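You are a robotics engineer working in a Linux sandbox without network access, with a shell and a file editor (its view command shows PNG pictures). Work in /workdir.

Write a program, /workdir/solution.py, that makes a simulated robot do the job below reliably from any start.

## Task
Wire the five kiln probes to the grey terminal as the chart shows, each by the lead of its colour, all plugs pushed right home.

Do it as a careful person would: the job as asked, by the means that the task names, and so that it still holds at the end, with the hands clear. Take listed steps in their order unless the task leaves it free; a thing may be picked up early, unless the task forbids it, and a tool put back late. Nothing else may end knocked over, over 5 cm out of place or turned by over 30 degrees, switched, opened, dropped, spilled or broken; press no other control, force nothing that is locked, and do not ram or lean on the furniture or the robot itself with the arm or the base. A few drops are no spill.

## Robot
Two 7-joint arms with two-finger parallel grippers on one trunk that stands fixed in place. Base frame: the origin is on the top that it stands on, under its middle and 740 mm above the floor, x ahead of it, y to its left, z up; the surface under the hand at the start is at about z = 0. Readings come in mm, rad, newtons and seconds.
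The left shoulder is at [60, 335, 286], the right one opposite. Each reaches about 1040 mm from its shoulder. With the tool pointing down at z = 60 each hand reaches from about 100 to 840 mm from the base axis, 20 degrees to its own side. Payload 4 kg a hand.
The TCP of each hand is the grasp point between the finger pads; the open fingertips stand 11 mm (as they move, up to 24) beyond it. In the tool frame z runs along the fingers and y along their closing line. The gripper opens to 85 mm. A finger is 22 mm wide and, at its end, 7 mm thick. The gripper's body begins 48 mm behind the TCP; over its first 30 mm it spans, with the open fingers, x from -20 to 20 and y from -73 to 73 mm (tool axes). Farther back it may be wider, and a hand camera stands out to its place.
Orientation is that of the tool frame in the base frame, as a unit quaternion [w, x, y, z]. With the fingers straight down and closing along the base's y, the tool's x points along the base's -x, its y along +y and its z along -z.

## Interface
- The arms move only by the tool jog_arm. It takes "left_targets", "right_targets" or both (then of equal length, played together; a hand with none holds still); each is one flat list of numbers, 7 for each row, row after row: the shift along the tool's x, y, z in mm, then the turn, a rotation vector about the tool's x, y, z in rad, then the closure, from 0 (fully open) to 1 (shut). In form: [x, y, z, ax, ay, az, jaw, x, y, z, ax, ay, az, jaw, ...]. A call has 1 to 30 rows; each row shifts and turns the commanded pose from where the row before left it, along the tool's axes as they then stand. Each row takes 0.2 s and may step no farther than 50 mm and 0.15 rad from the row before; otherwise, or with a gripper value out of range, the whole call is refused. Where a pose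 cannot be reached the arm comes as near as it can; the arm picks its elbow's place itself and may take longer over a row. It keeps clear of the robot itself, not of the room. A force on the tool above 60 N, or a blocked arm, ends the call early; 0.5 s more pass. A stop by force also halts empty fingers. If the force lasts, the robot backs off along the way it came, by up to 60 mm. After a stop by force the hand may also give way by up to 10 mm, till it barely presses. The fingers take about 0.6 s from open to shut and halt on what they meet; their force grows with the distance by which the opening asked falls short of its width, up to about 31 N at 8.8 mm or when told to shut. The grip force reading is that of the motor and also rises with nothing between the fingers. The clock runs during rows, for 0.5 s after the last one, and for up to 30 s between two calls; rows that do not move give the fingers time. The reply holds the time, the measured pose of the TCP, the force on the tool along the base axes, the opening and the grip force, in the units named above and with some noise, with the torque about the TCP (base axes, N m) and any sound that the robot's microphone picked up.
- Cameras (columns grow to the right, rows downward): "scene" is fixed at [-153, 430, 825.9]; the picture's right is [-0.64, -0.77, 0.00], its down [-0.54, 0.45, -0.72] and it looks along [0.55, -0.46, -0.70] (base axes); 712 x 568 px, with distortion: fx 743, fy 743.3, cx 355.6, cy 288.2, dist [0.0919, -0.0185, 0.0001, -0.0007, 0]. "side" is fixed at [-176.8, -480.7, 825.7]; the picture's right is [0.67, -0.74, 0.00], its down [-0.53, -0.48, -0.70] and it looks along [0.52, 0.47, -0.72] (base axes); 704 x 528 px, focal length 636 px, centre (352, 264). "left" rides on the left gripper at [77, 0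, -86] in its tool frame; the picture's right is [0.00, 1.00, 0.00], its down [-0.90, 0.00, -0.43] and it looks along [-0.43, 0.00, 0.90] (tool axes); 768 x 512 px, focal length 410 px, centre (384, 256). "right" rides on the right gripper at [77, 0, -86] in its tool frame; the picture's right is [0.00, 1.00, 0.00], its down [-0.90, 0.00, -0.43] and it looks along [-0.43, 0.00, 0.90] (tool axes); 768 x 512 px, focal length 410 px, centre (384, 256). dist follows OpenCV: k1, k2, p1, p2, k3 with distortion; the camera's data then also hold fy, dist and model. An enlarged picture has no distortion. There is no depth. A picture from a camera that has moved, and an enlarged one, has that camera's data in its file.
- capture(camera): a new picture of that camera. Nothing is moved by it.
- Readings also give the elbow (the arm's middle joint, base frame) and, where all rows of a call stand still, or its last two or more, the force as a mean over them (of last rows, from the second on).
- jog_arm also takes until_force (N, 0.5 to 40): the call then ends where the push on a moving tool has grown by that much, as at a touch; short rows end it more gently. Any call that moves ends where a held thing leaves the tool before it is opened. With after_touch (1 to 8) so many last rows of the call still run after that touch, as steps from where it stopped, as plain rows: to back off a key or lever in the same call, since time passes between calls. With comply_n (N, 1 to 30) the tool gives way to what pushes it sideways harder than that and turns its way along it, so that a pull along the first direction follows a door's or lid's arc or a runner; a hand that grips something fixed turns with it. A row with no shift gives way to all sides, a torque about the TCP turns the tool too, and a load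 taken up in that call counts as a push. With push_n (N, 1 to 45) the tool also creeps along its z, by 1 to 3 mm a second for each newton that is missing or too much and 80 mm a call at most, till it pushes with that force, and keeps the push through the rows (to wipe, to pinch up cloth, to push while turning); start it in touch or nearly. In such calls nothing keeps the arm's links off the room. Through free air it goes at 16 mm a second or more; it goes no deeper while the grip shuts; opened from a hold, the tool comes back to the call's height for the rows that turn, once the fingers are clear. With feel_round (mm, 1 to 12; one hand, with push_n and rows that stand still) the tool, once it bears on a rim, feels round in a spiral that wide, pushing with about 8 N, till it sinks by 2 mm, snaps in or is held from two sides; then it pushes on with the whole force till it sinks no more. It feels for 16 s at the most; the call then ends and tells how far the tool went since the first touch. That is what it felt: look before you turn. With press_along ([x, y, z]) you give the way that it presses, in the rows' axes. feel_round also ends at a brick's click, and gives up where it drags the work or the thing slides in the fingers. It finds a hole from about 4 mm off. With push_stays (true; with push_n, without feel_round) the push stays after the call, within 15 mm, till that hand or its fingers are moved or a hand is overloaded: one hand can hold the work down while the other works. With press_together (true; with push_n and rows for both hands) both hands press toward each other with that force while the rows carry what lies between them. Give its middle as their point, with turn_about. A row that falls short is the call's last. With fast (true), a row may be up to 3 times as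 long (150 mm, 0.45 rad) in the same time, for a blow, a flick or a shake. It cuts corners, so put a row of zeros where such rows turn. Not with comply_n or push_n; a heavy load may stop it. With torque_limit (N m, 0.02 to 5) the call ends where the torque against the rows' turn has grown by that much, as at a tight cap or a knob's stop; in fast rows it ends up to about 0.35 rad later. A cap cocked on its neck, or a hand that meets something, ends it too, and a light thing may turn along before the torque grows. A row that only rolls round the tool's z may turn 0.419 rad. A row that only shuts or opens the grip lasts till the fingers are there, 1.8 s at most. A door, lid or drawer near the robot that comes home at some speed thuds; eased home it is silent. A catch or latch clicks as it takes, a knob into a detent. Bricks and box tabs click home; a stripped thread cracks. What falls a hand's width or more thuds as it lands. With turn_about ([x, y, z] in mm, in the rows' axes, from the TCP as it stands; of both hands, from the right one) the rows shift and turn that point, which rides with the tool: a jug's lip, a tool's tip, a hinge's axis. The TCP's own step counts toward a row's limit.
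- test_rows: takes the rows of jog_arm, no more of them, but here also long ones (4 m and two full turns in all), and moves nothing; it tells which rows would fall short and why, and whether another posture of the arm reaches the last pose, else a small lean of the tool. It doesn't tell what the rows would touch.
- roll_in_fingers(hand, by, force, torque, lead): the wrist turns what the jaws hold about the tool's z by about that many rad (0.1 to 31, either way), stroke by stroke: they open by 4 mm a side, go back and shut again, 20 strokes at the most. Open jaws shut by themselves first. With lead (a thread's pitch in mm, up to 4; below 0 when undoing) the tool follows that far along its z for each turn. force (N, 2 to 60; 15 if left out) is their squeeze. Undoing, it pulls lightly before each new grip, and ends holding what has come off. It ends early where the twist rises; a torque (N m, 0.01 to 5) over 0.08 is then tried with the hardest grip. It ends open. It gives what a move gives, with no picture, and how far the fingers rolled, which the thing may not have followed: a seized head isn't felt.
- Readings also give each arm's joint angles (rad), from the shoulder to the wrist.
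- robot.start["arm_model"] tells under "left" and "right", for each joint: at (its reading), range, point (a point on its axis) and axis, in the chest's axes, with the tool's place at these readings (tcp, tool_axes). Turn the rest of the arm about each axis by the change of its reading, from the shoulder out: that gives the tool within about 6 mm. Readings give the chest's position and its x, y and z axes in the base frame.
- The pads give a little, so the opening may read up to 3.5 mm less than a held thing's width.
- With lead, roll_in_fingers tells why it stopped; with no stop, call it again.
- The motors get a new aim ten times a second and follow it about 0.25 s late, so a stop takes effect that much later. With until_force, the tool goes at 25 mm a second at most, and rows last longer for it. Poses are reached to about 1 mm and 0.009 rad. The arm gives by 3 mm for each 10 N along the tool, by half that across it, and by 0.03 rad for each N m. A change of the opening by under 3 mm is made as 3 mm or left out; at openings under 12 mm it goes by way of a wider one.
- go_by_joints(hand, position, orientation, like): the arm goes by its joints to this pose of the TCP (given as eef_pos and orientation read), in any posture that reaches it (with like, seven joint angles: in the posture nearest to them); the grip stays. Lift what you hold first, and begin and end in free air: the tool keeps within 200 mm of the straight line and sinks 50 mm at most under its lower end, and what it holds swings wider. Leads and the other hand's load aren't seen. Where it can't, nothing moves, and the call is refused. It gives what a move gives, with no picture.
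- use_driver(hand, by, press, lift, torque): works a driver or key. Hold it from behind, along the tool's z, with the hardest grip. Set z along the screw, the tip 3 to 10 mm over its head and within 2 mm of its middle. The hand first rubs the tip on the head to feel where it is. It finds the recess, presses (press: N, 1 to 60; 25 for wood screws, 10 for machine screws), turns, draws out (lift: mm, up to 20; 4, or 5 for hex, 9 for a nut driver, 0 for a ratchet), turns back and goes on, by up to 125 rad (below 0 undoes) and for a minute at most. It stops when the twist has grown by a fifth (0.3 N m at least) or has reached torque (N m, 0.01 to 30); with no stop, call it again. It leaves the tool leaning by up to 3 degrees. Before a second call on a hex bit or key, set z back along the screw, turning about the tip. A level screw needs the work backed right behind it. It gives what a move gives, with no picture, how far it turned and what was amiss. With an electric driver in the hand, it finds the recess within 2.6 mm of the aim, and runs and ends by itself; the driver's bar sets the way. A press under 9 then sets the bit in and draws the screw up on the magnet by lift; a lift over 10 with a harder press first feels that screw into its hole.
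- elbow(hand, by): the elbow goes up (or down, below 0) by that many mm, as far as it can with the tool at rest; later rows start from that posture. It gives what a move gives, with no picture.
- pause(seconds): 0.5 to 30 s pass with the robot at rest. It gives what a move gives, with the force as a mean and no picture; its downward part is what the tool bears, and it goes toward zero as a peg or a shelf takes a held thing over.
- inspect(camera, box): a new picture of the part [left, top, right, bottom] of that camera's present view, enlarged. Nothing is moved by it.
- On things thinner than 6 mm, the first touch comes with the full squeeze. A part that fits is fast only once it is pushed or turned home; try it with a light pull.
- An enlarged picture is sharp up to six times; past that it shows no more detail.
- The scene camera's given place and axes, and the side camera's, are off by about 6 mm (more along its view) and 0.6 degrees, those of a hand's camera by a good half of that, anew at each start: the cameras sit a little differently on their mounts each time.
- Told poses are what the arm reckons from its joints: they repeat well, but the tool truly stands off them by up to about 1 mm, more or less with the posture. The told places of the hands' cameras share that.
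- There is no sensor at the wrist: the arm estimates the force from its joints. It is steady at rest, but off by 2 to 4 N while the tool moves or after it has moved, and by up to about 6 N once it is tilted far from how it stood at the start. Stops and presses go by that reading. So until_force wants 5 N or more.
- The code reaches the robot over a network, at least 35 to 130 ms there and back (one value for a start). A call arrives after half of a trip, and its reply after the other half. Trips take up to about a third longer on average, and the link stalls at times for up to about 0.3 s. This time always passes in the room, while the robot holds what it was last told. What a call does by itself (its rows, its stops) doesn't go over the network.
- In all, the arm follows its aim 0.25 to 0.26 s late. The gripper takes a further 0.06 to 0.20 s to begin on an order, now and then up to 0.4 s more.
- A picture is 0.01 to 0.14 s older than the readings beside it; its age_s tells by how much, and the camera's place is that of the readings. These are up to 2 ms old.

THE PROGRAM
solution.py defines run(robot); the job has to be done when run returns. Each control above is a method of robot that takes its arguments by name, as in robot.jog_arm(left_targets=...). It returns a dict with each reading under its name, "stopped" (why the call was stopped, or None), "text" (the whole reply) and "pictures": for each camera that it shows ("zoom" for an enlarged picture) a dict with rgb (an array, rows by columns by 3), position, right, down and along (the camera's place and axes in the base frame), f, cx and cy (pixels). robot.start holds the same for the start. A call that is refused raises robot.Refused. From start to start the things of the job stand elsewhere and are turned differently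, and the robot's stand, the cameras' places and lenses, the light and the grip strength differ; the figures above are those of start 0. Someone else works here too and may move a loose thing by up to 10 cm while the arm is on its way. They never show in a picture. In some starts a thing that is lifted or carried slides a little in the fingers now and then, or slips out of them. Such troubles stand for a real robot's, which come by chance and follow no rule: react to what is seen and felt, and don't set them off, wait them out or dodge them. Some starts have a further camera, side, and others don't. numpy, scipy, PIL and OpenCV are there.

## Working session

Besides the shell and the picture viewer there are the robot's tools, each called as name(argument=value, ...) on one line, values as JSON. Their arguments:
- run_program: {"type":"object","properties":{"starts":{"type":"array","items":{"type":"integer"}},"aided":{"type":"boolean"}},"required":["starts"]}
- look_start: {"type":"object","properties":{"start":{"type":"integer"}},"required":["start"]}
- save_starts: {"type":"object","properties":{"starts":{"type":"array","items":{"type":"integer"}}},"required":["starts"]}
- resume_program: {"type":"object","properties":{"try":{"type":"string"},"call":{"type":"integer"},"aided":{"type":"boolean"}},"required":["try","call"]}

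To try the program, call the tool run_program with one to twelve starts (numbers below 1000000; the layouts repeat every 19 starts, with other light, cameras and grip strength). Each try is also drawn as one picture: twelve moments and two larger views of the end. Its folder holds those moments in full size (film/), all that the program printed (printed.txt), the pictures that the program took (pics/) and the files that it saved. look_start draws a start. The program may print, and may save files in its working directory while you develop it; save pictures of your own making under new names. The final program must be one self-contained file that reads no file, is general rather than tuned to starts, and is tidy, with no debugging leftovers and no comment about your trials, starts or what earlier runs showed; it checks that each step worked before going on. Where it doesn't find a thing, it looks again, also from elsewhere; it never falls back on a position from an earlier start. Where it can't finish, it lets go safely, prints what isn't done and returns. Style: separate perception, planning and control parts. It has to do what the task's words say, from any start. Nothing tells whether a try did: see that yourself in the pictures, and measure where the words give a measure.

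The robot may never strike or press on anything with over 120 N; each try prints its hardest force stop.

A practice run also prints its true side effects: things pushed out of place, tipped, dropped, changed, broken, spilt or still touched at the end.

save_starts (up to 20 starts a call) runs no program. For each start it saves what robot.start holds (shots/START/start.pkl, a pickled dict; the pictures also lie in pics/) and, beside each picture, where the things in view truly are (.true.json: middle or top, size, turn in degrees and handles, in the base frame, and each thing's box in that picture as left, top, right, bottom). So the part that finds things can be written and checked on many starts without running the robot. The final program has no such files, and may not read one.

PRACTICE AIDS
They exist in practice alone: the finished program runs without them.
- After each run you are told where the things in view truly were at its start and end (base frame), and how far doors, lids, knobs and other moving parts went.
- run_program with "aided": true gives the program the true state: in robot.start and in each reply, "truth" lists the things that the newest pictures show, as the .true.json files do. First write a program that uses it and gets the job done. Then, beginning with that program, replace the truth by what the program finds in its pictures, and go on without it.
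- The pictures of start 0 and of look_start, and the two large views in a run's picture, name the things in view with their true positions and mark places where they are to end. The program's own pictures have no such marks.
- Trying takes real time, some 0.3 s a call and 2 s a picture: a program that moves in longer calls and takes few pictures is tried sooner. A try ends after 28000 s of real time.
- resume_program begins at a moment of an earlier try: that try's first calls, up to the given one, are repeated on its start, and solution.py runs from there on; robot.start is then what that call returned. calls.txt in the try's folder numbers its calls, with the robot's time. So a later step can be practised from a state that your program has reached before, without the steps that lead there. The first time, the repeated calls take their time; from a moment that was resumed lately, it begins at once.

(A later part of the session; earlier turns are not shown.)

```bash
cd /workdir && cat src/g_plan.py src/h_hand.py
```

```text
# ---------------------------------------------------------------------------
# Planning
# ---------------------------------------------------------------------------

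@dataclass(frozen=True)
class Grip:
    """A way to take a plug that lies on the table."""
    name: str
    along: float        # where on the plug the pads go
    depth: float        # how far beyond the TCP the plug's axis then is
    gap: float          # the opening on the way down
    widths: tuple       # between which openings the plug is truly held
    turns: tuple        # the tool's yaw against the plug's, in degrees
    pitches: tuple      # the tool's lean, in degrees
    asides: tuple       # how far the pads may stand off the plug's axis
    slide: float        # how far to draw the plug along itself, out from under cables
    free: tuple         # the stretch of the plug that no cable may lie on
    cost: float


BY_BARREL = Grip("barrel", -17, 19.5, 24, (12.5, 16.5), (0, 180), (0,), (0,), -25, (-32, -2), 0.0)
BY_ENDS = Grip("ends", -15, 23.0, 42, (26, 32.5), (90, -90), (0, -20, -40), (0, -5, 5), 0, (-46, 16), 0.2)
BY_NECK = Grip("neck", -44, 19.5, 18, (0.5, 9), (0, 180), (0,), (0,), -70, (-58, -31), 0.6)
BY_PIN = Grip("pin", 16, 19.5, 18, (2, 8), (0, 180), (0,), (0,), 70, (2, 30), 0.7)
GRIPS = (BY_BARREL, BY_ENDS, BY_NECK, BY_PIN)
USUAL_HOLD = Hold(-BY_BARREL.along, BY_BARREL.depth)

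TRAVEL_HEIGHT = 130.0
STANDOFF = 18.0
NEAR_FACE = 125.0


@dataclass
class Step:
    """One plug taken by one hand: into a socket, or with none, to a better place on the table."""
    hand: str
    plug: Plug
    grip: Grip
    turn: float
    pitch: float
    aside: float
    socket: Socket = None
    cost: float = 0.0

    @property
    def key(self):
        return self.plug.colour, self.grip.name, self.hand

    def pose(self, slide=0.0):
        yaw = wrist_yaw(SIDES[self.hand], self.plug.yaw + self.turn)
        spot = at_height(self.plug.at(self.grip.along + slide, self.aside), BARREL_RADIUS)
        return np.array([*(spot - self.grip.depth * tool_axes(yaw, self.pitch)[:, 2]), yaw, self.pitch])


def lifted(pose, height=TRAVEL_HEIGHT):
    return np.array([pose[0], pose[1], max(pose[2], height), *pose[3:]])


def socket_pose(mouth, hold, gap):
    """The pose in which a held plug points at a socket, its pin's tip that far from it."""
    pitch = -np.sign(hold.rise) * max(abs(hold.rise) - np.radians(2), 0.0)
    tip = held_points(np.array([hold.ahead, hold.below, hold.rise]), np.array([[PIN_LENGTH, 0.0, 0.0]]))[0]
    return np.array([*(at_height(mouth, SOCKET_HEIGHT) - gap * FORWARD - tool_axes(0.0, pitch) @ tip), 0.0, pitch])


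def wrist_offset(side, pose):
    return pose[:3] - WRIST_LENGTH * tool_axes(*pose[3:])[:, 2] - np.multiply(SHOULDER, (1, side, 1))


def in_reach(side, pose, margin=0.0):
    stretch = np.linalg.norm(wrist_offset(side, pose))
    return WRIST_REACH[0] + margin < stretch < WRIST_REACH[1] - margin and abs(side * pose[3] - WRIST_MIDDLE) < WRIST_SWING


def route(side, start, goal):
    """Poses from start to goal, raised where the wrist would come too near to the shoulder."""
    poses = np.linspace(start, goal, 9)[1:]
    rises = np.zeros(len(poses))
    for k, pose in enumerate(poses[:-1]):
        offset = wrist_offset(side, pose)
        rises[k] = max(np.sqrt(max((WRIST_REACH[0] + 5) ** 2 - offset[:2] @ offset[:2], 0.0)) - max(offset[2], 0.0), 0.0)
    poses[:, 2] += rises
    return list(poses) if rises.any() else [np.array(goal, float)]


@lru_cache(maxsize=None)
def gripper_points(gap):
    """Points all through the fingers, the gripper's body and its camera, in the tool's frame."""
    tip, pad = tip_length(gap), gap / 2
    depths = (-100, -80, -65, -20, -15, tip - 6, tip)
    widths = (38, 22, 20, 19, 12, 11, 11)
    spans = (67, 67, 67, pad + 29, pad + 13, pad + 12.5, pad + PAD_THICKNESS)
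    points = [at_height(rectangle(50, 105, -25, 25, 8), -60)]
    for z in np.arange(tip, depths[0], -6.0):
        width, span = np.interp(z, depths, widths), np.interp(z, depths, spans)
        points.append(at_height(rectangle(-width, width, -span, span, 8), z))
    return np.vstack(points)


def hits_row(row, pose, gap):
    """Whether the hand, come down to this pose, would meet a case or a plug in one."""
    x, y, z = (gripper_points(gap) @ tool_axes(*pose[3:]).T + pose[:3]).T
    hit = (x > row.face - 3) & (y > row.ends[0]) & (y < row.ends[1]) & (z < CASE_HEIGHT + 4)
    for socket in row.filled():
        hit |= (x > row.face - 55) & (np.abs(y - socket.xy[1]) < 12) & (z < SOCKET_HEIGHT + 12)
    return hit.any()


def grip_risk(step, plugs, row):
    """A cost for what lies on the plug or where the fingers go; infinite if the grip can't be made."""
    plug, grip, pose = step.plug, step.grip, step.pose()
    if not in_reach(SIDES[step.hand], pose) or hits_row(row, pose, grip.gap):
        return np.inf
    pad = rectangle(-PAD_HALF_WIDTH, PAD_HALF_WIDTH, grip.widths[1] / 2 + 2, grip.gap / 2 + PAD_THICKNESS, 2.0)
    zone = place(np.vstack([pad, -pad]), plug.at(grip.along, step.aside), pose[3])
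    risk = 4.0 * np.clip((plug.cover(*grip.free) - 0.3) / 0.3, 0, 1)
    for other in plugs:
        if 14 < distance(other.middle, plug.middle) < 150:
            spine, radii = other.spine()
            room = (distance(zone[:, None], spine) - radii).min(axis=0)
            tall = radii > PIN_RADIUS if grip is BY_ENDS else radii > 0
            risk += 3.0 * np.clip(1 - room[tall].min() / 3, 0, 1)
    if grip is not BY_ENDS:
        hanging = any(distance(socket.xy, plug.middle) < 150 for socket in row.filled())
        risk += (5.0 if hanging else 1.5) * plug.table.read(plug.table.clutter, zone).mean()
    return risk


def can_slide(step, row):
    pose = step.pose(step.grip.slide)
    return in_reach(SIDES[step.hand], pose) and not hits_row(row, pose, step.grip.widths[1])


def stands_before(plug, socket):
    """Whether a cable hanging from that socket would be in the way of taking this plug."""
    return socket.xy[0] - plug.middle[0] < NEAR_FACE and abs(socket.xy[1] - plug.middle[1]) < 80


def socket_cost(step, socket, plugs, row):
    """A cost for taking the plug to that socket: curls in its cable, dragging, and plugs hemmed in."""
    side, plug = SIDES[step.hand], step.plug
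    if not in_reach(side, socket_pose(socket.xy, USUAL_HOLD, -PIN_LENGTH)):
        return np.inf
    partner = next(other for other in row.of(plug.colour) if other is not socket)
    outer = np.sign(socket.xy[1] - partner.xy[1])
    cost = 0.8 * (side != outer) + 2.0 * max(abs(step.pose()[3]) / np.pi - 0.75, 0.0) - 1.0 * partner.filled
    for other in plugs:
        if other is not plug:
            cost += 1.5 * stands_before(other, socket)
            if other.colour == plug.colour:
                cost += 4.0 * (np.sign(plug.xy[1] - other.xy[1]) != outer)
                cost += 0.003 * max(distance(other.middle, socket.xy) - CABLE_LENGTH, 0.0)
    return cost


def possible_steps(plugs, row, setbacks):
    """All that could be done next, the best first. Plugs near the cases go first, while there is room."""
    steps = []
    for plug in plugs:
        room = row.face - plug.middle[0]
        urgency = 0.003 * room - 1.5 * (room < NEAR_FACE)
        for hand, grip in product(SIDES, GRIPS):
            for turn, pitch, aside in product(np.radians(grip.turns), np.radians(grip.pitches), grip.asides):
                step = Step(hand, plug, grip, turn, pitch, aside)
                cost = grip_risk(step, plugs, row) + urgency + 1.5 * setbacks[step.key]
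                if np.isinf(cost):
                    continue
                if grip is BY_BARREL and turn == 0:
                    steps += [replace(step, socket=socket, cost=cost + socket_cost(step, socket, plugs, row))
                              for socket in row.of(plug.colour) if not socket.filled]
                cost += 1.6 + grip.cost + 0.5 * abs(pitch) + 0.02 * abs(aside) + 0.15 * abs(step.pose()[3])
                cost += 2.0 * (grip.cost > 0.5 and not can_slide(step, row)) + 0.7 * setbacks[plug.colour]
                steps.append(replace(step, cost=cost))
    return sorted((step for step in steps if step.cost < np.inf), key=lambda step: step.cost)


def free_place(step, start, tables, plugs, row):
    """The step's plug, now with its shoulder at start, as it should be laid down to be easily taken."""
    plug = step.plug
    poses = grid(*[np.arange(-225, 226, 15.0)] * 2, np.radians((-50, -25, 0, 25, 50))) + (*start, plug.yaw)
    poses = poses[(np.abs(poses[:, 1] - np.mean(row.ends)) < 520) & (poses[:, 0] > 130) & (poses[:, 0] < row.face - 80)]
    zone = place(rectangle(-55, 35, -24, 24, 3.0), poses[:, :2], poses[:, 2])
    cost = 10 * np.max([table.read(table.clutter, zone) for table in tables], axis=0).mean(axis=1)
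    cost += 0.03 * np.maximum(zone[..., 0].max(axis=1) - 24 - (row.face - NEAR_FACE - 10), 0)
    cost += 0.004 * distance(poses[:, :2], start) + 0.5 * np.abs(poses[:, 2] - plug.yaw)
    cost += 2.0 * (distance(poses[:, :2], plug.xy) < 40)
    for other in plugs:
        if distance(other.middle, plug.middle) > 14:
            cost += 0.05 * np.maximum(70 - distance(poses[:, :2], other.xy), 0)
    for socket in row.of(plug.colour):
        if socket.filled:
            cost += 0.05 * np.maximum(distance(poses[:, :2], socket.xy - (40, 0)) - (CABLE_LENGTH - 25), 0)
    for pose in poses[np.argsort(cost)]:
        laid = replace(plug, xy=pose[:2], yaw=pose[2])
        put = replace(step, plug=laid, pitch=0.0).pose()
        takers = [hand for hand, side in SIDES.items() if side * wrap(laid.yaw) > -0.3
                  and in_reach(side, Step(hand, laid, BY_BARREL, 0.0, 0.0, 0.0).pose(), margin=25)]
        if takers and in_reach(SIDES[step.hand], put, margin=5) and abs(put[3] - step.pose()[3]) < np.pi:
            return laid
    return plug


# ---------------------------------------------------------------------------
# Control: hands
# ---------------------------------------------------------------------------

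class Setback(Exception):
    """A step didn't work."""


class Hand:
    """An arm with its gripper and camera. A pose is (x, y, z, yaw, pitch) of the TCP."""

    def __init__(self, robot, name):
        self.robot, self.name, self.side = robot, name, SIDES[name]
        self.gap = FULL_OPENING
        self.read(robot.start)
        self.mount = Mount(robot.start["pictures"][name], self.tcp, self.axes)

    def read(self, reply):
        self.tcp = np.array(reply[f"{self.name}_eef_pos"], float)
        self.axes = axes_of(reply[f"{self.name}_orientation"])
        self.force = np.array(reply[f"{self.name}_force"], float)
        self.opening = reply[f"{self.name}_opening"]
        self.stopped = reply["stopped"]
        self.snapped = "heard: snap" in reply["text"]

    @property
    def pose(self):
        yaw = wrist_yaw(self.side, bearing(self.axes[:, 1]) - np.pi / 2)
        return np.array([*self.tcp, yaw, np.arctan2(self.axes[:2, 2] @ heading(yaw), -self.axes[2, 2])])

    def is_at(self, pose):
        miss = self.pose - pose
        return np.linalg.norm(miss[:3]) < 8 and np.linalg.norm(miss[3:]) < 0.06

    def holds(self, grip):
        return self.gap == 0 and grip.widths[0] < self.opening < grip.widths[1]

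    def row(self, shift=(0.0, 0.0, 0.0), turn=(0.0, 0.0, 0.0)):
        return [*map(float, shift), *map(float, turn), 1.0 - self.gap / FULL_OPENING]

    def rows_through(self, poses, stride=45.0, swing=0.135):
        """Rows that take the tool from where it is through the poses."""
        rows, last, axes = [], self.pose, self.axes
        for goal in np.array(poses, float):
            change = goal - last
            count = int(max(np.linalg.norm(change[:3]) / stride, np.linalg.norm(change[3:]) / swing)) + 1
            for pose in np.linspace(last, goal, count + 1)[1:]:
                turned = tool_axes(*pose[3:])
                rows.append(self.row(change[:3] @ axes / count, Rotation.from_matrix(axes.T @ turned).as_rotvec()))
                axes = turned
            last = goal
        return rows

    def can_follow(self, poses):
        """Whether the arm can go through the poses, by the robot's own test."""
        rows = self.rows_through(poses, stride=1000.0, swing=1.5)[:MOST_ROWS]
        return "every row is in reach" in self.robot.test_rows(**{f"{self.name}_targets": sum(rows, [])})["text"]

    def move(self, *poses, stride=45.0):
        play({self: self.rows_through(poses, stride)})
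        if self.stopped or not self.is_at(poses[-1]):
            raise Setback("the arm didn't get there")

    def shift(self, vector):
        """Shifts the tool's aim, which in a push lies beyond the tool itself."""
        count = int(np.linalg.norm(vector) / 20) + 1
        play({self: [self.row(np.dot(vector, self.axes) / count)] * count})

    def press(self, vector, force):
        """Goes gently along the vector and tells whether it met that force on the way."""
        count = min(int(np.linalg.norm(vector) / 4) + 1, MOST_ROWS)
        play({self: [self.row(np.dot(vector, self.axes) / count)] * count}, until_force=force)
        return bool(self.stopped)

    def grip(self, gap):
        self.gap = gap
        play({self: [self.row()]})

    def go_home(self):
        """Takes the arm's working posture, whatever it was before."""
        x, y, z = HOME
        self.read(self.robot.go_by_joints(hand=self.name, position=[x, self.side * y, z],
                                          orientation=[0, 0, 1, 0], like=list(HOME_JOINTS)))

    def view(self, picture):
        return View(picture, self.mount, self.opening)

    def look(self):
        return self.view(self.robot.capture(camera=self.name)["pictures"][self.name])

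    def zoom(self, box):
        return self.view(self.robot.inspect(camera=self.name, box=box)["pictures"]["zoom"])

    def zoom_on(self, points):
        return self.zoom(self.mount.box_round((np.asarray(points) - self.tcp) @ self.axes))


def play(rows, **options):
    """Plays the rows of one hand, or of both together."""
    robot = next(iter(rows)).robot
    length = max(map(len, rows.values()))
    rows = {hand: own + [hand.row()] * (length - len(own)) for hand, own in rows.items()}
    for first in range(0, length, MOST_ROWS):
        targets = {f"{hand.name}_targets": sum(own[first:first + MOST_ROWS], []) for hand, own in rows.items()}
        reply = robot.jog_arm(**targets, **options)
        for hand in rows:
            hand.read(reply)
        if reply["stopped"]:
            break


def travel(goals):
    """Takes empty hands up and over to their goals, together if that works, else one by one."""
    def rows(hand):
        top = lifted(hand.pose)
        rising = [top] if hand.tcp[2] < TRAVEL_HEIGHT - 5 else []
        return hand.rows_through(rising + route(hand.side, top, np.array(goals[hand], float)))

    play({hand: rows(hand) for hand in goals})
    for hand, goal in goals.items():
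        if not hand.is_at(goal):
            play({hand: rows(hand)})
```

```bash
cd /workdir && cat src/i_job.py
```

```text
# ---------------------------------------------------------------------------
# Control: handling a plug
# ---------------------------------------------------------------------------

TOUCH, RIM_FORCE, SEAT_FORCE = 6, 8, 25
ARM_GIVE = 0.45
RIM_SEARCH = ((0, 0), (0, 2.5), (0, -2.5), (2.5, 0), (-2.5, 0), (0, 5), (0, -5))


def pick_up(hand, step, row):
    """Takes the plug, draws it out from under what may lie on it and lifts it."""
    pose = step.pose()
    down = tool_axes(*pose[3:])[:, 2]
    above = pose - (*(18 * down), 0, 0)
    hand.gap = step.grip.gap
    hand.move(lifted(above, hand.tcp[2] - 10), above, stride=30)
    if hand.press(pose[:3] - hand.tcp, TOUCH):
        hand.shift(-1.5 * down)
    hand.grip(0)
    if not hand.holds(step.grip):
        hand.grip(step.grip.gap)
        raise Setback("the fingers missed the plug")
    out = step.pose(step.grip.slide) if can_slide(step, row) else pose
    hand.move(lifted(out, out[2] + 12), lifted(out), stride=25)


def carry(hand, grip, goal):
    hand.move(*route(hand.side, hand.pose, lifted(goal)), goal, stride=32)
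    if not hand.holds(grip):
        raise Setback("the plug slipped out")


def lay_down(hand, step):
    """Lays the held plug where the step has it."""
    pose = step.pose()
    carry(hand, step.grip, lifted(pose, pose[2] + 20))
    set_down(hand, pose[2] + (3 if step.grip is BY_ENDS else 0.5), step.grip.gap)


def set_down(hand, height, gap):
    if hand.press((height - hand.tcp[2]) * UP, TOUCH):
        hand.shift(1.5 * UP)
    hand.grip(gap)


def line_up(hand, socket):
    """Looks at the held plug and the socket before it. Gives the socket's mouth and the hold."""
    mouth = at_height(socket.xy, SOCKET_HEIGHT)
    corners = grid((-STANDOFF - 82, 10), (-22, 22), (-6, 6)) + mouth
    view = hand.zoom_on(corners)
    hold = find_hold(view, USUAL_HOLD)
    if hold.support < 0.3 or not (13 < hold.ahead < 25 and hold.below < TIP_SHUT - 0.5 and abs(hold.rise) < 0.14):
        raise Setback("the plug sits badly in the fingers")
    spots = socket_spots(view, socket.xy - 9, socket.xy + 9)
    return max(spots, key=lambda spot: spot[1])[0] if spots else socket.xy, hold


def enter(hand, mouth, hold):
    """Puts the pin's tip into the socket, feeling round it if it meets the rim."""
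    for aside, higher in RIM_SEARCH:
        start = socket_pose(mouth, hold, 6) + (0, aside, higher, 0, 0)
        hand.move(start, stride=10)
        if not hand.press(16 * FORWARD, RIM_FORCE) or hand.tcp[0] - start[0] > 12:
            return
        hand.shift(-6 * FORWARD)
    raise Setback("the pin found no way in")


def push_home(hand, home_x):
    """Pushes the held plug in. It is home if it snaps, or stops with the TCP where it then should be."""
    stopped = hand.press((home_x + 22 - hand.tcp[0]) * FORWARD, SEAT_FORCE)
    snapped = hand.snapped
    if not snapped:
        stopped = hand.press(10 * FORWARD, 9)
        snapped = hand.snapped
    hand.shift(ARM_GIVE * min(hand.force[0] + 3, 0) * FORWARD)
    return snapped, stopped and abs(hand.tcp[0] - home_x) < 3


def seat(hand, home_x):
    """Pushes the held plug right home, if need be with a new grip farther back, and lets go."""
    snapped, _ = push_home(hand, home_x)
    if not snapped:
        hand.grip(BY_BARREL.gap)
        hand.shift(-4 * FORWARD)
        hand.grip(0)
        snapped, flush = push_home(hand, home_x - 4)
        if not snapped and not flush:
            raise Setback("the plug didn't go home")
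    hand.grip(BY_BARREL.gap + 4)


def plug_in(hand, socket):
    carry(hand, BY_BARREL, socket_pose(socket.xy, USUAL_HOLD, STANDOFF))
    mouth, hold = line_up(hand, socket)
    enter(hand, mouth, hold)
    seat(hand, socket_pose(mouth, hold, -PIN_LENGTH)[0])
    socket.filled = True


def let_go(hand, row):
    """Sets down whatever the hand still holds, clear of the cases."""
    if hand.gap > 0:
        return
    if hand.opening > 0.5 and hand.tcp[2] > 45:
        spot = hand.pose
        spot[0], spot[4] = min(spot[0], row.face - NEAR_FACE - 50), 0.0
        if hand.tcp[2] < TRAVEL_HEIGHT - 20:
            hand.shift((spot[0] - hand.tcp[0]) * FORWARD)
        play({hand: hand.rows_through([spot, (*spot[:2], 60, *spot[3:])], stride=30)})
        set_down(hand, BARREL_RADIUS + (BY_ENDS.depth + 3 if hand.opening > 20 else BY_BARREL.depth), hand.opening + 12)
    else:
        hand.grip(max(hand.opening + 12, BY_BARREL.gap))


# ---------------------------------------------------------------------------
# Control: the job
# ---------------------------------------------------------------------------

MOST_STEPS = 45


class Job:
    def __init__(self, robot):
        self.robot = robot
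        self.hands = {name: Hand(robot, name) for name in SIDES}
        self.row = None
        self.setbacks = Counter()

    def stand(self, x, y, spread, z, pitch):
        """Holds the open hands side by side over the table."""
        travel({hand: (x, y + hand.side * spread, z, 0.0, np.radians(pitch)) for hand in self.hands.values()})
        if any(hand.gap < FULL_OPENING for hand in self.hands.values()):
            for hand in self.hands.values():
                hand.gap = FULL_OPENING
            play({hand: [hand.row()] for hand in self.hands.values()})
        return self.hands.values()

    def send(self, hand, pose):
        """Takes one hand to a pose and the other out of its way."""
        other = next(other for other in self.hands.values() if other is not hand)
        travel({other: (310.0, other.side * 390.0, 420.0, 0.0, 0.0), hand: pose})
        return hand.is_at(pose)

    def prepare(self):
        """Takes the working posture and finds out where the hand cameras truly sit."""
        for hand in self.hands.values():
            first = hand.view(self.robot.start["pictures"][hand.name])
            with suppress(self.robot.Refused):
                hand.go_home()
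            hand.mount.error = mount_error([first, hand.look()])

    def locate_terminal(self):
        for x, spread, z, pitch in ((290, 120, 290, 22), (350, 220, 300, 28), (280, 250, 330, 12)):
            for hand in self.stand(x, 0, spread, z, pitch):
                terminal = find_terminal(hand.look())
                if terminal is not None:
                    return terminal
        raise Setback("the terminal wasn't found")

    def read_sockets(self, terminal, spread):
        sockets = []
        for hand in self.stand(max(terminal[0] - 150, 280), terminal[1], spread, 275, 25):
            for stretch in ((-40, spread - 40), (spread - 90, spread + 210)):
                low, high = sorted(terminal[1] + hand.side * np.array(stretch))
                view = hand.zoom_on(grid([terminal[0]], (low, high), (20, 100)))
                sockets += find_sockets(view, terminal, low, high)
        return sockets

    def read_wiring(self, terminal, aside, pitch):
        hand = self.hands["left" if terminal[1] + aside > 0 else "right"]
        self.send(hand, (terminal[0] - 70, terminal[1] + aside, 400, 0.0, np.radians(pitch)))
        view = hand.look()
        bars = find_bars(view, terminal[0])
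        return read_chart(hand.zoom(box_round_bars(view, bars)), terminal[0]) if bars else None

    def study(self):
        """Finds all sockets and, from the chart, the colour of the lead for each."""
        terminal = self.locate_terminal()
        sockets = []
        for spread, aside, pitch in ((210, 0, 37), (280, -120, 43), (160, 120, 32), (240, -60, 48)):
            fresh = self.read_sockets(terminal, spread)
            sockets = [socket for k, socket in enumerate(fresh + sockets)
                       if all(distance(socket.xy, other.xy) > 20 for other in (fresh + sockets)[:k])]
            chart = self.read_wiring(terminal, aside, pitch)
            named = chart and match_labels(chart, sockets)
            if named:
                self.row = Row(named)
                return
        raise Setback("the chart and the sockets' labels couldn't be matched")

    def survey(self, forward=0, spread=200):
        """Maps the table. Gives the maps, and of each colour as many plugs as sockets are empty."""
        hands = self.stand(max(self.row.face - 175, 285) + forward, 0, spread, 440, -10)
        tables = [TableMap(hand.look(), (30, -650), (self.row.face, 650), 1.0, self.row.hides) for hand in hands]
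        plugs = []
        for colour in COLOURS:
            wanted = sum(not socket.filled for socket in self.row.of(colour))
            if wanted:
                plugs += distinct([plug for table in tables for plug in table.plugs(colour)])[:wanted]
        return tables, plugs

    def choose(self):
        """The best next step that the arm can make, looking from other places if there is none."""
        for forward, spread in ((0, 200), (90, 330), (-40, 120), (160, 200)):
            tables, plugs = self.survey(forward, spread)
            for step in possible_steps(plugs, self.row, self.setbacks)[:12]:
                hand, pose = self.hands[step.hand], step.pose()
                path = [*route(hand.side, hand.pose, lifted(pose)), pose, lifted(pose)]
                if step.socket:
                    home = socket_pose(step.socket.xy, USUAL_HOLD, -PIN_LENGTH)
                    path += [*route(hand.side, lifted(pose), lifted(home)), home]
                if hand.can_follow(path):
                    return step, tables, plugs
        return None

    def look_closely(self, hand, step):
        """The step, set right by a picture from just over its plug."""
        if not self.send(hand, lifted(step.pose())):
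            raise Setback("the arm didn't get there")
        middle = step.plug.middle
        table = TableMap(hand.look(), middle - 100, middle + 100, 0.5, self.row.hides)
        plugs = [plug for colour in COLOURS for plug in table.plugs(colour)]
        same = [plug for plug in plugs if plug.colour == step.plug.colour and distance(plug.middle, middle) < 30]
        if not same:
            raise Setback("the plug isn't there")
        seen = replace(step, plug=same[0])
        if abs(seen.pose()[3] - step.pose()[3]) > 0.8:
            raise Setback("the plug lies another way")
        if grip_risk(seen, plugs, self.row) > 2.5 + 2 * self.setbacks[step.key]:
            raise Setback("something is in the fingers' way")
        return seen

    def make(self, step, tables, plugs):
        hand = self.hands[step.hand]
        try:
            step = self.look_closely(hand, step)
            pick_up(hand, step, self.row)
            if step.socket:
                plug_in(hand, step.socket)
            else:
                self.setbacks[step.plug.colour] += 1
                place = free_place(step, step.plug.at(step.grip.slide), tables, plugs, self.row)
                lay_down(hand, replace(step, plug=place, pitch=0.0))
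        except Setback as setback:
            print(f"{step.plug.colour} plug: {setback}")
            self.setbacks[step.key] += 1
            let_go(hand, self.row)
        else:
            if step.socket:
                self.setbacks = Counter({key: count for key, count in self.setbacks.items() if step.plug.colour not in key})

    def check(self):
        """Looks down on the plugs in their sockets. Notes those that are out and presses in those that stand proud."""
        middle = np.mean(self.row.ends)
        proud = []
        for hand in self.stand(self.row.face + 10, middle, 190, 320, 0):
            sockets = [socket for socket in self.row.filled() if hand.side * (socket.xy[1] - middle) >= 0]
            ends = barrel_ends(hand.look(), sockets, self.row.face) if sockets else []
            usual = np.median([end for end in ends if end is not None] or [0])
            log("CHECK", hand.name, [(s.colour, e) for s, e in zip(sockets, ends)])
            for socket, end in zip(sockets, ends):
                socket.filled = end is not None
                if socket.filled and end - usual > 3.5:
                    proud.append((hand, socket, end - usual))
        for hand, socket, gap in proud:
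            self.press_in(hand, socket, gap)
        return not proud and not self.empty_sockets()

    def press_in(self, hand, socket, gap):
        pose = socket_pose(socket.xy, USUAL_HOLD, gap - PIN_LENGTH)
        try:
            self.send(hand, lifted(pose))
            hand.gap = BY_BARREL.gap + 4
            hand.move(lifted(pose), lifted(pose, pose[2] + 18), stride=20)
            hand.press(pose[:3] - hand.tcp, TOUCH)
            hand.grip(0)
            if hand.holds(BY_BARREL):
                push_home(hand, pose[0] + gap)
        except Setback as setback:
            print(f"{socket.colour} plug: {setback}")
        hand.grip(BY_BARREL.gap + 4)

    def empty_sockets(self):
        return [socket for socket in self.row.sockets if not socket.filled]

    def wire(self):
        checks = 0
        for _ in range(MOST_STEPS):
            choice = self.choose() if self.empty_sockets() else None
            if choice:
                self.make(*choice)
                continue
            checks += 1
            if self.check():
                return
            if checks > 3:
                break
        left = [f"the {socket.colour} lead at the {'terminal' if socket.on_terminal else 'probe'}"
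                for socket in self.empty_sockets()]
        raise Setback(", ".join(left) or "a plug still stands proud")


def run(robot):
    job = Job(robot)
    try:
        job.prepare()
        job.study()
        job.wire()
        print("All five probes are wired.")
    except (Setback, robot.Refused) as trouble:
        print(f"Not done: {trouble}")
        if job.row:
            for hand in job.hands.values():
                let_go(hand, job.row)
        job.stand(HOME[0], 0, HOME[1], HOME[2], 0)
```

```bash
cd /workdir && cat src/c_sockets.py src/d_chart.py src/e_table.py src/f_held.py
```

```text
# ---------------------------------------------------------------------------
# Perception: sockets and their labels
# ---------------------------------------------------------------------------

@dataclass(eq=False)
class Socket:
    """A socket in a face that looks at the robot. The chart gives it a colour."""
    xy: np.ndarray
    contrast: float
    label: np.ndarray
    on_terminal: bool
    colour: str = ""
    filled: bool = False


def socket_contrast(view, places):
    """How much darker a socket-sized spot on an upright face is than all round it."""
    blur = max(0.5, 0.5 * view.focal / distance(view.origin, places.reshape(-1, 3).mean(axis=0)))
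    shade = np.log(cv2.GaussianBlur(view.rgb.mean(axis=2), (0, 0), blur) + 12)
    turns = np.linspace(0, 2 * np.pi, 8, endpoint=False)
    circle = np.stack([0 * turns, np.cos(turns), np.sin(turns)], axis=-1)
    inside = np.mean([lookup(shade, view.project(places + 2.0 * step)) for step in circle], axis=0)
    outside = np.min([lookup(shade, view.project(places + 6.0 * step)) for step in circle], axis=0)
    return np.where(view.frames(places, margin=12 * blur), outside - inside, 0.0)


def socket_level(low, high, cell):
    return at_height(mesh(low, high, cell), SOCKET_HEIGHT)


def find_terminal(view):
    """The middle one of five evenly spaced sockets in a row, or None."""
    places = socket_level((260, -450), (620, 450), 1.0)
    contrast = socket_contrast(view, places)
    nearby = ndimage.maximum_filter(contrast, size=(7, 5))
    weakest = np.min([np.roll(nearby, int(k * SOCKET_PITCH), axis=1) for k in range(-2, 3)], axis=0)
    score = np.minimum(contrast, weakest) + 0.1 * contrast
    best = np.unravel_index(np.argmax(score), score.shape)
    return places[best][:2] if score[best] > 0.45 else None


def socket_spots(view, low, high):
    """The centre and the contrast of each socket-like spot in a stretch of the faces."""
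    places = socket_level(low, high, 0.5)
    contrast = socket_contrast(view, places)
    spots = []
    for peak in np.argwhere((contrast > 0.25) & (contrast == ndimage.maximum_filter(contrast, size=31))):
        best = contrast[tuple(peak)]
        core = (contrast > 0.7 * best) & (distance(places, places[tuple(peak)]) < 5)
        spots.append((places[core][:, :2].mean(axis=0), float(best)))
    return spots


def find_sockets(view, terminal, low, high):
    """The labelled sockets in a stretch of the row that the terminal stands in."""
    sockets = []
    for xy, contrast in socket_spots(view, (terminal[0] - 12, low), (terminal[0] + 12, high)):
        on_terminal = abs(xy[1] - terminal[1]) < 2.5 * SOCKET_PITCH
        height, aside = np.moveaxis(mesh((-31.5, -22.5), (-8.0, 22.5), 0.25), -1, 0)
        patch = np.stack([xy[0] + 0 * aside, xy[1] - aside, SOCKET_HEIGHT - height], axis=-1)
        if view.shows(patch).all():
            label = lettering(view.sample(patch).mean(axis=-1), dark=on_terminal)
            if label is not None:
                sockets.append(Socket(xy, contrast, label, on_terminal))
    return sockets


def lettering(patch, dark):
    """The writing on a plain patch, cut to its outline and scaled to one size, or None."""
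    ink = cv2.GaussianBlur(-patch if dark else patch, (0, 0), 1.0)
    middle = ink[:, ink.shape[1] // 5:-ink.shape[1] // 5]
    ground, full = np.percentile(middle, (30, 97))
    parts, _ = ndimage.label(ink > (ground + full) / 2)
    letters = [k + 1 for k, (rows, columns) in enumerate(ndimage.find_objects(parts))
               if 0.35 < (rows.stop - rows.start) / len(ink) < 0.97
               and 0.2 < (rows.stop + rows.start) / 2 / len(ink) < 0.8
               and columns.stop - columns.start > 0.12 * len(ink)]
    if not letters or full - ground < 20:
        return None
    mask = np.isin(parts, letters)
    box = ndimage.find_objects(mask.astype(int))[0]
    shape = cv2.GaussianBlur(cv2.resize(mask[box].astype(np.float32), (48, 32), interpolation=cv2.INTER_AREA),
                             (0, 0), 1.2)
    shape -= shape.mean()
    return shape.ravel() / (np.linalg.norm(shape) + 1e-6)


class Row:
    """The terminal and the probes, which stand side by side."""

    def __init__(self, sockets):
        self.sockets = sockets
        self.face = float(np.median([socket.xy[0] for socket in sockets]))
        self.ends = (min(socket.xy[1] for socket in sockets) - 45, max(socket.xy[1] for socket in sockets) + 45)

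    def of(self, colour):
        return [socket for socket in self.sockets if socket.colour == colour]

    def filled(self):
        return [socket for socket in self.sockets if socket.filled]

    def hides(self, view, points):
        """Whether the cases or the plugs in them hide these points of the table."""
        level = view.through(points, SOCKET_HEIGHT)
        hidden = (view.through(points, 0.0)[..., 0] > self.face - 4) | (level[..., 0] > self.face - 4)
        for socket in self.filled():
            hidden |= (level[..., 0] > self.face - 50) & (np.abs(level[..., 1] - socket.xy[1]) < 16)
        return hidden


# ---------------------------------------------------------------------------
# Perception: the chart
# ---------------------------------------------------------------------------

# Where a line's two labels stand: along its coloured bar, and in lines from it.
PROBE_CELL = ((-0.285, -0.60), (-0.012, 0.18))
TERMINAL_CELL = ((1.025, -0.60), (1.18, 0.18))


def chart_tint(view):
    bright = view.rgb[view.rgb.mean(axis=2) >= np.percentile(view.rgb.mean(axis=2), 75)]
    return view.rgb / np.median(bright, axis=0)


def find_bars(view, face):
    """The two ends, left one first, of each coloured bar that shows above the cases."""
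    shares = colour_shares(chart_tint(view))
    skyline = view.project([face, view.origin[1], CASE_HEIGHT])[1]
    bars = {}
    for colour, share in zip(TINTS, np.moveaxis(shares, -1, 0)):
        parts, count = ndimage.label(cv2.blur(share, (7, 1)) > 0.3)
        longest = 0.06 * view.rgb.shape[1]
        for k, (rows, columns) in enumerate(ndimage.find_objects(parts)):
            if columns.stop - columns.start > longest and rows.start > skyline:
                row, column = np.nonzero(parts == k + 1)
                line = np.polyfit(column, row, 1)
                if np.std(row - np.polyval(line, column)) < 0.02 * np.ptp(column):
                    longest = np.ptp(column)
                    bars[colour] = np.array([(c, np.polyval(line, c)) for c in (column.max(), column.min())])
    return bars


def box_round_bars(view, bars):
    """The part of the picture that holds the bars and their labels."""
    ends = np.vstack(list(bars.values()))
    margin = np.ptp(ends[:, 0]) * np.array([0.45, 0.35])
    corners = np.clip([ends.min(axis=0) - margin, ends.max(axis=0) + margin], 0, view.rgb.shape[1::-1])
    return [int(v) for v in corners.ravel()]


def read_chart(view, face):
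    """For each lead colour the probe's label and the terminal's label, or None."""
    bars = find_bars(view, face)
    if len(bars) < len(TINTS):
        return None
    order = sorted(bars, key=lambda colour: -bars[colour][:, 1].mean())
    gaps = -np.diff([bars[colour][:, 1].mean() for colour in order])
    lines = dict(zip(order, np.cumsum([0, *np.round(gaps / np.median(gaps))])))
    ends = np.array([(end, lines[colour]) for colour in order for end in (0, 1)], float)
    pixels = np.vstack([bars[colour] for colour in order])
    warp = cv2.findHomography(ends, pixels)[0]
    if warp is None or max(lines.values()) >= len(COLOURS):
        return None

    def to_picture(points):
        return cv2.perspectiveTransform(points.reshape(1, -1, 2), warp).reshape(points.shape)

    def patch(line, low, high):
        points = np.stack(np.meshgrid(np.arange(low[0], high[0], 0.0015), np.linspace(low[1], high[1], 90)), axis=-1)
        return lookup(shade, to_picture(points + (0, line)))

    if distance(to_picture(ends), pixels).max() > 0.2 * np.median(gaps):
        return None
    shade = view.rgb.mean(axis=2)
    free = set(range(int(max(lines.values())) + 1 - len(COLOURS), len(COLOURS))) - set(lines.values())
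    lines["black"] = min(free, key=lambda line: patch(line, (0.1, -0.05), (0.9, 0.05)).mean())
    chart = {colour: (lettering(patch(line, *PROBE_CELL), dark=False), lettering(patch(line, *TERMINAL_CELL), dark=True))
             for colour, line in lines.items()}
    return None if any(label is None for pair in chart.values() for label in pair) else chart


def match_labels(chart, sockets):
    """The sockets that the chart names, each with its lead's colour, or None if a label is in doubt."""
    named = []
    for column, on_terminal in enumerate((False, True)):
        group = [socket for socket in sockets if socket.on_terminal == on_terminal]
        if len(group) < len(COLOURS):
            return None
        likeness = np.array([[chart[colour][column] @ socket.label for socket in group] for colour in COLOURS])
        lines, picks = optimize.linear_sum_assignment(likeness, maximize=True)
        if likeness[lines, picks].min() < 0.6 or (likeness.argmax(axis=1) != picks).any():
            return None
        named += [replace(group[pick], colour=colour) for colour, pick in zip(COLOURS, picks)]
    return named


# ---------------------------------------------------------------------------
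# Perception: leads on the table
# ---------------------------------------------------------------------------

@dataclass(eq=False)
class Plug:
    """A loose plug: the place of its shoulder and the way its pin points."""
    colour: str
    xy: np.ndarray
    yaw: float
    score: float = 0.0
    table: "TableMap" = None

    def at(self, along, aside=0.0):
        return self.xy + along * heading(self.yaw) + aside * across(self.yaw)

    @property
    def middle(self):
        return self.at(-BARREL_LENGTH / 2)

    def spine(self):
        """Points along the plug and the raised start of its cable, and its radius at each."""
        along = np.arange(-BARREL_LENGTH - 25, PIN_LENGTH, 3.0)
        on_barrel = (along > 3 - BARREL_LENGTH) & (along < -3)
        return self.at(along[:, None]), np.where(on_barrel, BARREL_RADIUS, PIN_RADIUS)

    def cover(self, first, last):
        """How surely another cable lies across a stretch of the plug, from 0 to 1."""
        along = np.arange(first, last)[:, None, None]
        points = self.at(along, np.linspace(-2.0, 2.0, 3)[:, None])
        on_barrel = (along[:, 0, 0] > 2 - BARREL_LENGTH) & (along[:, 0, 0] < -2)
        shares = [self.table.read(share, points).mean(axis=1) * (on_barrel if colour == "black" else 1)
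                  for colour, share in self.table.shares.items() if colour != self.colour]
        return float(ndimage.uniform_filter1d(np.max(shares, axis=0), 3).max())


class TableMap:
    """A part of the table from above, with the share of each lead's colour in each cell."""

    def __init__(self, view, low, high, cell, hides=None, level=BARREL_RADIUS):
        self.low, self.cell = np.array(low, float), cell
        points = at_height(mesh(low, high, cell), level)
        seen = view.shows(points) & ~(hides(view, points) if hides else np.False_)
        rgb = view.sample(points)
        self.seen = seen.astype(np.float32)
        shares = colour_shares(rgb / self.bare_table(rgb, seen)) * self.seen[..., None]
        self.shares = dict(zip(COLOURS, np.moveaxis(shares, -1, 0).copy()))
        self.clutter = shares.max(axis=-1)

    def bare_table(self, rgb, seen):
        """The colour that the table would have in each cell with nothing on it."""
        stride = int(round(5 / self.cell))
        coarse, known = rgb[::stride, ::stride], seen[::stride, ::stride]
        if known.sum() < 100:
            return np.full(3, 255, np.float32)
        usual = np.median(coarse[known], axis=0)
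        coarse = np.where(known[..., None], coarse, usual).astype(np.uint8)
        local = cv2.blur(cv2.medianBlur(coarse, 15).astype(np.float32), (5, 5))
        return np.maximum(cv2.resize(local, rgb.shape[1::-1]), 0.4 * usual)

    def read(self, layer, points):
        return lookup(layer, ((points - self.low) / self.cell)[..., ::-1])

    def plugs(self, colour):
        """The plugs of a colour, the surest first."""
        share = self.shares[colour]
        bulk = cv2.GaussianBlur(share, (0, 0), 4.5 / self.cell)
        peaks = np.argwhere((bulk > 0.55) & (bulk == cv2.dilate(bulk, np.ones((int(12 / self.cell),) * 2))))
        peaks = sorted(peaks, key=lambda peak: -bulk[tuple(peak)])[:8]
        return distinct([self.fit_plug(colour, self.low + self.cell * peak) for peak in peaks])

    def fit_plug(self, colour, near):
        """The plug whose barrel best covers the patch of colour at that place."""
        half = BARREL_LENGTH / 2
        barrel = rectangle(1 - half, half - 1, -6.5, 6.5, 2.0)
        outline = rectangle(-half - 5, half + 5, 5.0, 11.0, 2.0)
        flank = outline[(np.abs(outline) > (half + 1, 8.5)).any(axis=1)]

        def cover(part, pose, layer=self.shares[colour]):
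            return self.read(layer, place(part, pose[..., :2], pose[..., 2])).mean(axis=-1)

        def fit(pose):
            return cover(barrel, pose) - (cover(flank, pose) + cover(-flank, pose)) / 2

        trials = grid(*[np.arange(-9, 9.1, 3)] * 2, np.radians(np.arange(0, 180, 12))) + (*near, 0)
        pose, _ = climb(fit, trials[np.argmax(fit(trials))], [1.5, 1.5, 0.1])
        ahead, behind = (self.cable_towards(colour, pose[:2], pose[2] + turn) for turn in (0, np.pi))
        yaw = wrap(pose[2] + (np.pi if ahead > behind else 0))
        score = cover(barrel, pose) - max(cover(flank, pose), cover(-flank, pose))
        score *= min(1.0, 0.4 + 2 * abs(ahead - behind)) * cover(np.vstack([flank, -flank]), pose, self.seen) ** 2
        return Plug(colour, pose[:2] + half * heading(yaw), yaw, float(score), self)

    def cable_towards(self, colour, middle, yaw):
        """How well a cable of that colour leaves a barrel in that direction."""
        lengths = np.arange(20.0, 75.0, 2.5)
        slants, bends = grid(np.linspace(-0.2, 0.2, 7), np.linspace(-0.008, 0.008, 9)).T[..., None]
        aside = slants * lengths + bends * np.maximum(lengths - 25, 0) ** 2
        on, left, right = (self.read(self.shares[colour], middle + lengths[:, None] * heading(yaw)
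                                     + (aside[..., None] + shift) * across(yaw)) for shift in (0, 8, -8))
        return (on - np.maximum(left, right)).mean(axis=-1).max()


def barrel_ends(view, sockets, face):
    """For each socket, how far before the face a barrel of its colour ends, or None if none is there."""
    places = [socket.xy[1] for socket in sockets]
    table = TableMap(view, (face - 130, min(places) - 50), (face - 1, max(places) + 50), 0.5, level=SOCKET_HEIGHT)
    barrel = rectangle(1, 17, -6, 6)
    behind = rectangle(-6, -1, 5, 7)
    trials = grid(np.arange(-60, -20, 0.5), np.arange(-6, 6.1, 1.0))
    ends = []
    for socket in sockets:
        inside, left, right = (table.read(table.shares[socket.colour], trials[:, None] + part + (face, socket.xy[1]))
                               .mean(axis=-1) for part in (barrel, behind, behind * (1, -1)))
        score = inside - (left + right) / 2
        ends.append(-trials[np.argmax(score), 0] if score.max() > 0.4 else None)
    return ends


def distinct(plugs):
    """The plugs, the surest first, with each one named once."""
    kept = []
    for plug in sorted(plugs, key=lambda plug: -plug.score):
        if plug.score > 0.35 and all(distance(plug.middle, other.middle) > 14 for other in kept):
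            kept.append(plug)
    return kept


# ---------------------------------------------------------------------------
# Perception: the plug in the hand
# ---------------------------------------------------------------------------

@dataclass
class Hold:
    """How a plug sits in the pads: its shoulder ahead of and below the TCP, and its pin's rise."""
    ahead: float
    below: float
    rise: float = 0.0
    support: float = 0.0


def held_points(holds, points):
    """The tool-frame places of points given along, beside and above a held plug's shoulder."""
    forward, upward = np.moveaxis(place(points[:, ::2], holds[..., :2] * (1, -1), holds[..., 2]), -1, 0)
    return np.stack([-forward, np.broadcast_to(points[:, 1], forward.shape), -upward], axis=-1)


def plug_outline():
    """Pieces of the edges that a held plug shows to the camera behind it."""
    def arc(along, radius, first, last, count=9):
        turns = np.radians(np.linspace(first, last, count))
        return np.stack([along + 0 * turns, radius * np.sin(turns), radius * np.cos(turns)], axis=-1)

    tip = PIN_LENGTH - PIN_RADIUS
    turns = np.radians(np.linspace(-80, 80, 11))
    nose = np.stack([0.7 * np.cos(turns), np.sin(turns), 0.7 * np.cos(turns)], axis=-1) * PIN_RADIUS + (tip, 0, 0)
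    rear, neck = -BARREL_LENGTH, -BARREL_LENGTH - SLEEVE_LENGTH
    lines = [nose, arc(0, BARREL_RADIUS, -60, 60, 13), arc(rear, BARREL_RADIUS, -135, 135, 19)]
    for side in SIDES.values():
        lines.append(np.linspace((9, side * PIN_RADIUS, 0), (tip, side * PIN_RADIUS, 0), 5))
        lines.append(np.linspace((rear - 4, side * 3.6, 0), (neck, side * 3.0, 0), 4))
    return line_pieces(*lines)


def find_hold(view, expected):
    """Fits the plug's outline to an enlarged picture of the pads."""
    starts, ends = plug_outline()
    usual = np.array([expected.ahead, expected.below, expected.rise])

    def rating(edges, holds):
        strain = (((holds - usual) / (12, 5, 0.3)) ** 2).sum(axis=-1)
        return edges.support(held_points(holds, starts), held_points(holds, ends)) - 0.05 * np.sqrt(strain + 0.1)

    rough, sharp = Edges(view, 3.0), Edges(view, 1.5)
    trials = usual + grid(np.arange(-14, 12.1, 0.5), np.arange(-5, 5.1, 1.0), np.radians(np.arange(-15, 30.1, 1.5)))
    seeds = trials[np.argsort(-rating(rough, trials))[:40:8]]
    best, support = max((climb(lambda hold: rating(sharp, hold), seed, [0.4, 0.4, 0.01]) for seed in seeds),
                        key=lambda result: result[1])
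    return Hold(*best, support)
```

```bash
cd /workdir && cat devhooks.py dev.py t5.py mont.py; ls runs runs/007*|head -60; nproc; free -g
```

```text
# ======================= development hooks =======================
import time as _time, pickle as _pickle, builtins as _b
_log = open("log.txt", "w")
_T0 = _time.time()
_state = {"t": 0.0, "n": 0, "truth": None}
def log(*a):
    _log.write(f"[{_state['t']:6.1f} {_time.time()-_T0:5.0f}] " + " ".join(np.array2string(x, precision=2, suppress_small=True, max_line_width=200) if isinstance(x, np.ndarray) else str(x) for x in a) + "\n"); _log.flush()
class Spy:
    def __init__(s, robot):
        s._r = robot; s.start = robot.start; s.Refused = robot.Refused; s.calls = 0; s.hands = {}
    def __getattr__(s, name):
        f = getattr(s._r, name)
        def g(**kw):
            try: r = f(**kw)
            except s.Refused as e:
                log("REFUSED", name, e); raise
            s.calls += 1
            if r.get("time_s") is not None: _state["t"] = r["time_s"]
            if r.get("truth") is not None: _state["truth"] = r["truth"]
            if name in ("capture", "inspect"):
                _state["n"] += 1
                p = list(r["pictures"].values())[0]
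                h = s.hands.get(kw["camera"])
                d = {k: v for k, v in p.items() if k != "rgb"}
                d["png"] = cv2.imencode(".png", p["rgb"][..., ::-1])[1].tobytes()
                _pickle.dump({"pic": d, "hand": kw["camera"], "truth": r.get("truth"), "mount": h and vars(h.mount), "opening": h and h.opening}, open(f"p{_state['n']:03d}.pkl", "wb"))
                log(f"#{s.calls} PIC p{_state['n']:03d}", name, kw)
            elif name == "test_rows":
                if "every row" not in r["text"]: log(f"#{s.calls} test_rows", r["text"][:200].replace("\n", " "))
            else:
                hs = [h for h in ("left", "right") if h + "_targets" in kw or kw.get("hand") == h]
                o = {k: v for k, v in kw.items() if not k.endswith("_targets") and name == "jog_arm"}
                extra = [l for l in r["text"].split("\n") if "heard" in l or "felt" in l or "short" in l]
                for h in hs:
                    ax = axes_of(r[h + "_orientation"]); yaw = bearing(ax[:, 1]) - np.pi / 2
                    log(f"#{s.calls}  ", name[:3], h[0], len(kw.get(h + "_targets", [])) // 7, o or "", r[h + "_eef_pos"], "yaw %.1f pitch %.1f" % (np.degrees(wrap(yaw)), np.degrees(np.arctan2(ax[:2, 2] @ heading(yaw), -ax[2, 2]))), "F", r[h + "_force"], "op", r[h + "_opening"], r[h + "_grasp_force"], r["stopped"] or "", extra or "")
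            return r
        return g
_hand_init = Hand.__init__
def _init(self, robot, name):
    _hand_init(self, robot, name); robot.hands[name] = self
Hand.__init__ = _init
def _true_rel(hand, colour=None):
    T = [t for t in (_state["truth"] or []) if t["name"].endswith("plug") and (colour is None or t["name"].startswith(colour))]
    if not T: return ""
    t = min(T, key=lambda t: distance(hand.tcp, t["centre"]))
    return f"TRUE {t['name']} {t['centre']} rel {(hand.axes.T @ (t['centre'] - hand.tcp)).round(1)} tilt {t['tilt']}"
_make = Job.make
def _m(self, step, tables, plugs):
    log("STEP", step.hand, step.plug.colour, step.grip.name, "at", step.plug.xy.round(), "yaw %.0f turn %.0f pitch %.0f aside %.0f" % (*np.degrees([step.plug.yaw, step.turn, step.pitch]), step.aside), "->", step.socket and step.socket.xy.round(), "cost %.2f" % step.cost, "| seen", " ".join(f"{p.colour}({p.xy[0]:.0f},{p.xy[1]:.0f},{np.degrees(p.yaw):.0f};{p.score:.1f})" for p in plugs))
    _make(self, step, tables, plugs)
Job.make = _m
_lc = Job.look_closely
def _l(self, hand, step):
    s = _lc(self, hand, step); log("CLOSE", s.plug.xy, "yaw %.0f score %.2f" % (np.degrees(s.plug.yaw), s.plug.score), _true_rel(hand, s.plug.colour)); return s
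Job.look_closely = _l
_fh = find_hold
def find_hold(view, expected):
    h = _fh(view, expected); log("HOLD %.1f %.1f %.1f sup %.2f" % (h.ahead, h.below, np.degrees(h.rise), h.support)); return h
_lu = line_up
def line_up(hand, socket):
    m, h = _lu(hand, socket); log("MOUTH", m, "was", socket.xy, _true_rel(hand, socket.colour)); return m, h
_fp = free_place
def free_place(*a):
    p = _fp(*a); log("PLACE", p.xy, "yaw %.0f" % np.degrees(p.yaw)); return p
_ri = Row.__init__
def _r(self, sockets):
    _ri(self, sockets); log("ROW", self.face, [(s.colour, *s.xy.round(1).tolist()) for s in sockets])
Row.__init__ = _r
def print(*a): log("PRINT", *a); _b.print(*a)
_run = run
def run(robot):
    try: _run(Spy(robot))
    except Exception:
        import traceback; log(traceback.format_exc()); raise
import pickle, glob, json, time
import numpy as np, cv2
from mont import mont
exec(''.join(open(f).read() for f in sorted(glob.glob('/workdir/src/[a-y]_*.py'))))
def start_mount(s,h):
    st=pickle.load(open(f'/workdir/shots/{s}/start.pkl','rb'))
    return Mount(st['pictures'][h],np.array(st[h+'_eef_pos']),axes_of(st[h+'_orientation'])),st
def pic(f):
    return list(pickle.load(open(f,'rb'))['pictures'].values())[0]
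def bgr(a): return np.clip(a,0,255).astype(np.uint8)[...,::-1].copy()
def load(f):
    d=pickle.load(open(f,'rb')); p=dict(d['pic']); p['rgb']=cv2.imdecode(np.frombuffer(p['png'],np.uint8),1)[...,::-1]
    m=Mount.__new__(Mount); m.__dict__.update(d['mount'])
    v=View(p,m,d['opening']); v.truth=d['truth']; v.hand=d['hand']; v.opening=d['opening']; v.mount=m; v.pic=p
    return v
def L(run,n): return load(f'/workdir/runs/{run}/p{n:03d}.pkl')

def tplugs(T):
    out=[]
    for t in T:
        if t['name'].endswith('plug'):
            lead=[l for l in T if l['name']==t['name'].replace('plug','lead')]
            c=np.array(t['centre'],float)
            if lead:
                e=min(lead[0]['corners'],key=lambda q:np.linalg.norm(c-q)); d=(c-e)[:2]
            else: d=np.array([0,np.sign(c[1])])
            y=np.radians(t['yaw']+90); d=heading(y)*np.sign(heading(y)@d)
            out.append((t['name'].split()[0],c,d))
    return out
RUNS7=sorted(r.split('/')[-1] for r in glob.glob('/workdir/runs/007_*'))
FACE7=dict(zip(RUNS7,[(460,100),(410,50),(460,-100),(460,0),(460,0),(460,-100),(360,50),(410,-50),(460,50),(460,-100)]))
from dev import *
def log(*a): print(*a)
for r in RUNS7:
    f,ty=FACE7[r]
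    S=[Socket(np.array([f,ty+y],float),1,None,abs(y)<130,c) for c,y in (('red',347),('yellow',273),('green',198),('blue',-321),('black',-217),('red',50),('yellow',0),('green',100),('blue',-50),('black',-100))]
    row=Row(S); t=time.time()
    tables=[TableMap(L(r,n),(30,-650),(f,650),1.0,row.hides) for n in (3,4)]
    plugs=[p for c in COLOURS for p in distinct([p for tb in tables for p in tb.plugs(c)])[:2]]
    t1=time.time(); steps=possible_steps(plugs,row,Counter()); t2=time.time()
    print(r,len(plugs),len(steps),round(t1-t,2),round(t2-t1,2))
    seen=set()
    for s in steps:
        if id(s.plug) in seen: continue
        seen.add(id(s.plug))
        pl='' if s.socket else free_place(s,s.plug.at(s.grip.slide),tables,plugs,row)
        if len(seen)<3 or not s.socket: print('    ',len(seen),s.hand,s.plug.colour,s.grip.name,s.plug.xy.round(),np.degrees([s.turn,s.pitch]),s.aside,s.socket and s.socket.xy,round(s.cost,2),pl and (pl.xy.round(),round(np.degrees(pl.yaw))))
    if len(seen)<10: print('   NO STEP',[(p.colour,p.xy) for p in plugs if id(p) not in seen])
import sys, cv2, numpy as np
def mont(files, cols, out, scale=1.0):
    ims=[cv2.imread(f) if isinstance(f,str) else f for f in files]
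    ims=[cv2.resize(i,None,fx=scale,fy=scale,interpolation=cv2.INTER_AREA if scale<1 else cv2.INTER_CUBIC) for i in ims]
    h=max(i.shape[0] for i in ims); w=max(i.shape[1] for i in ims)
    rows=(len(ims)+cols-1)//cols
    M=np.zeros((rows*h,cols*w,3),np.uint8)
    for k,i in enumerate(ims):
        M[k//cols*h:k//cols*h+i.shape[0],k%cols*w:k%cols*w+i.shape[1]]=i
    cv2.imwrite(out,M)
if __name__=='__main__':
    mont(sys.argv[4:],int(sys.argv[2]),sys.argv[1],float(sys.argv[3]))
runs:
002_start0
003_start0
004_start0
005_start0
005_start12
005_start18
005_start2
006_start1
006_start3
006_start4
006_start5
006_start7
006_start8
007_start21
007_start22
007_start23
007_start25
007_start28
007_start30
007_start31
007_start32
007_start33
007_start37

runs/007_start21:
calls.txt
film
film.png
log.txt
p001.pkl
p002.pkl
p003.pkl
p004.pkl
p005.pkl
p006.pkl
p007.pkl
p008.pkl
p009.pkl
p010.pkl
p011.pkl
p012.pkl
p013.pkl
p014.pkl
pics
printed.txt
solution.py

runs/007_start22:
calls.txt
film
film.png
log.txt
p001.pkl
p002.pkl
p003.pkl
p004.pkl
p005.pkl
p006.pkl
p007.pkl
2
               total        used        free      shared  buff/cache   available
Mem:               3           0           3           0           0           3
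Swap:              0           0           0
```

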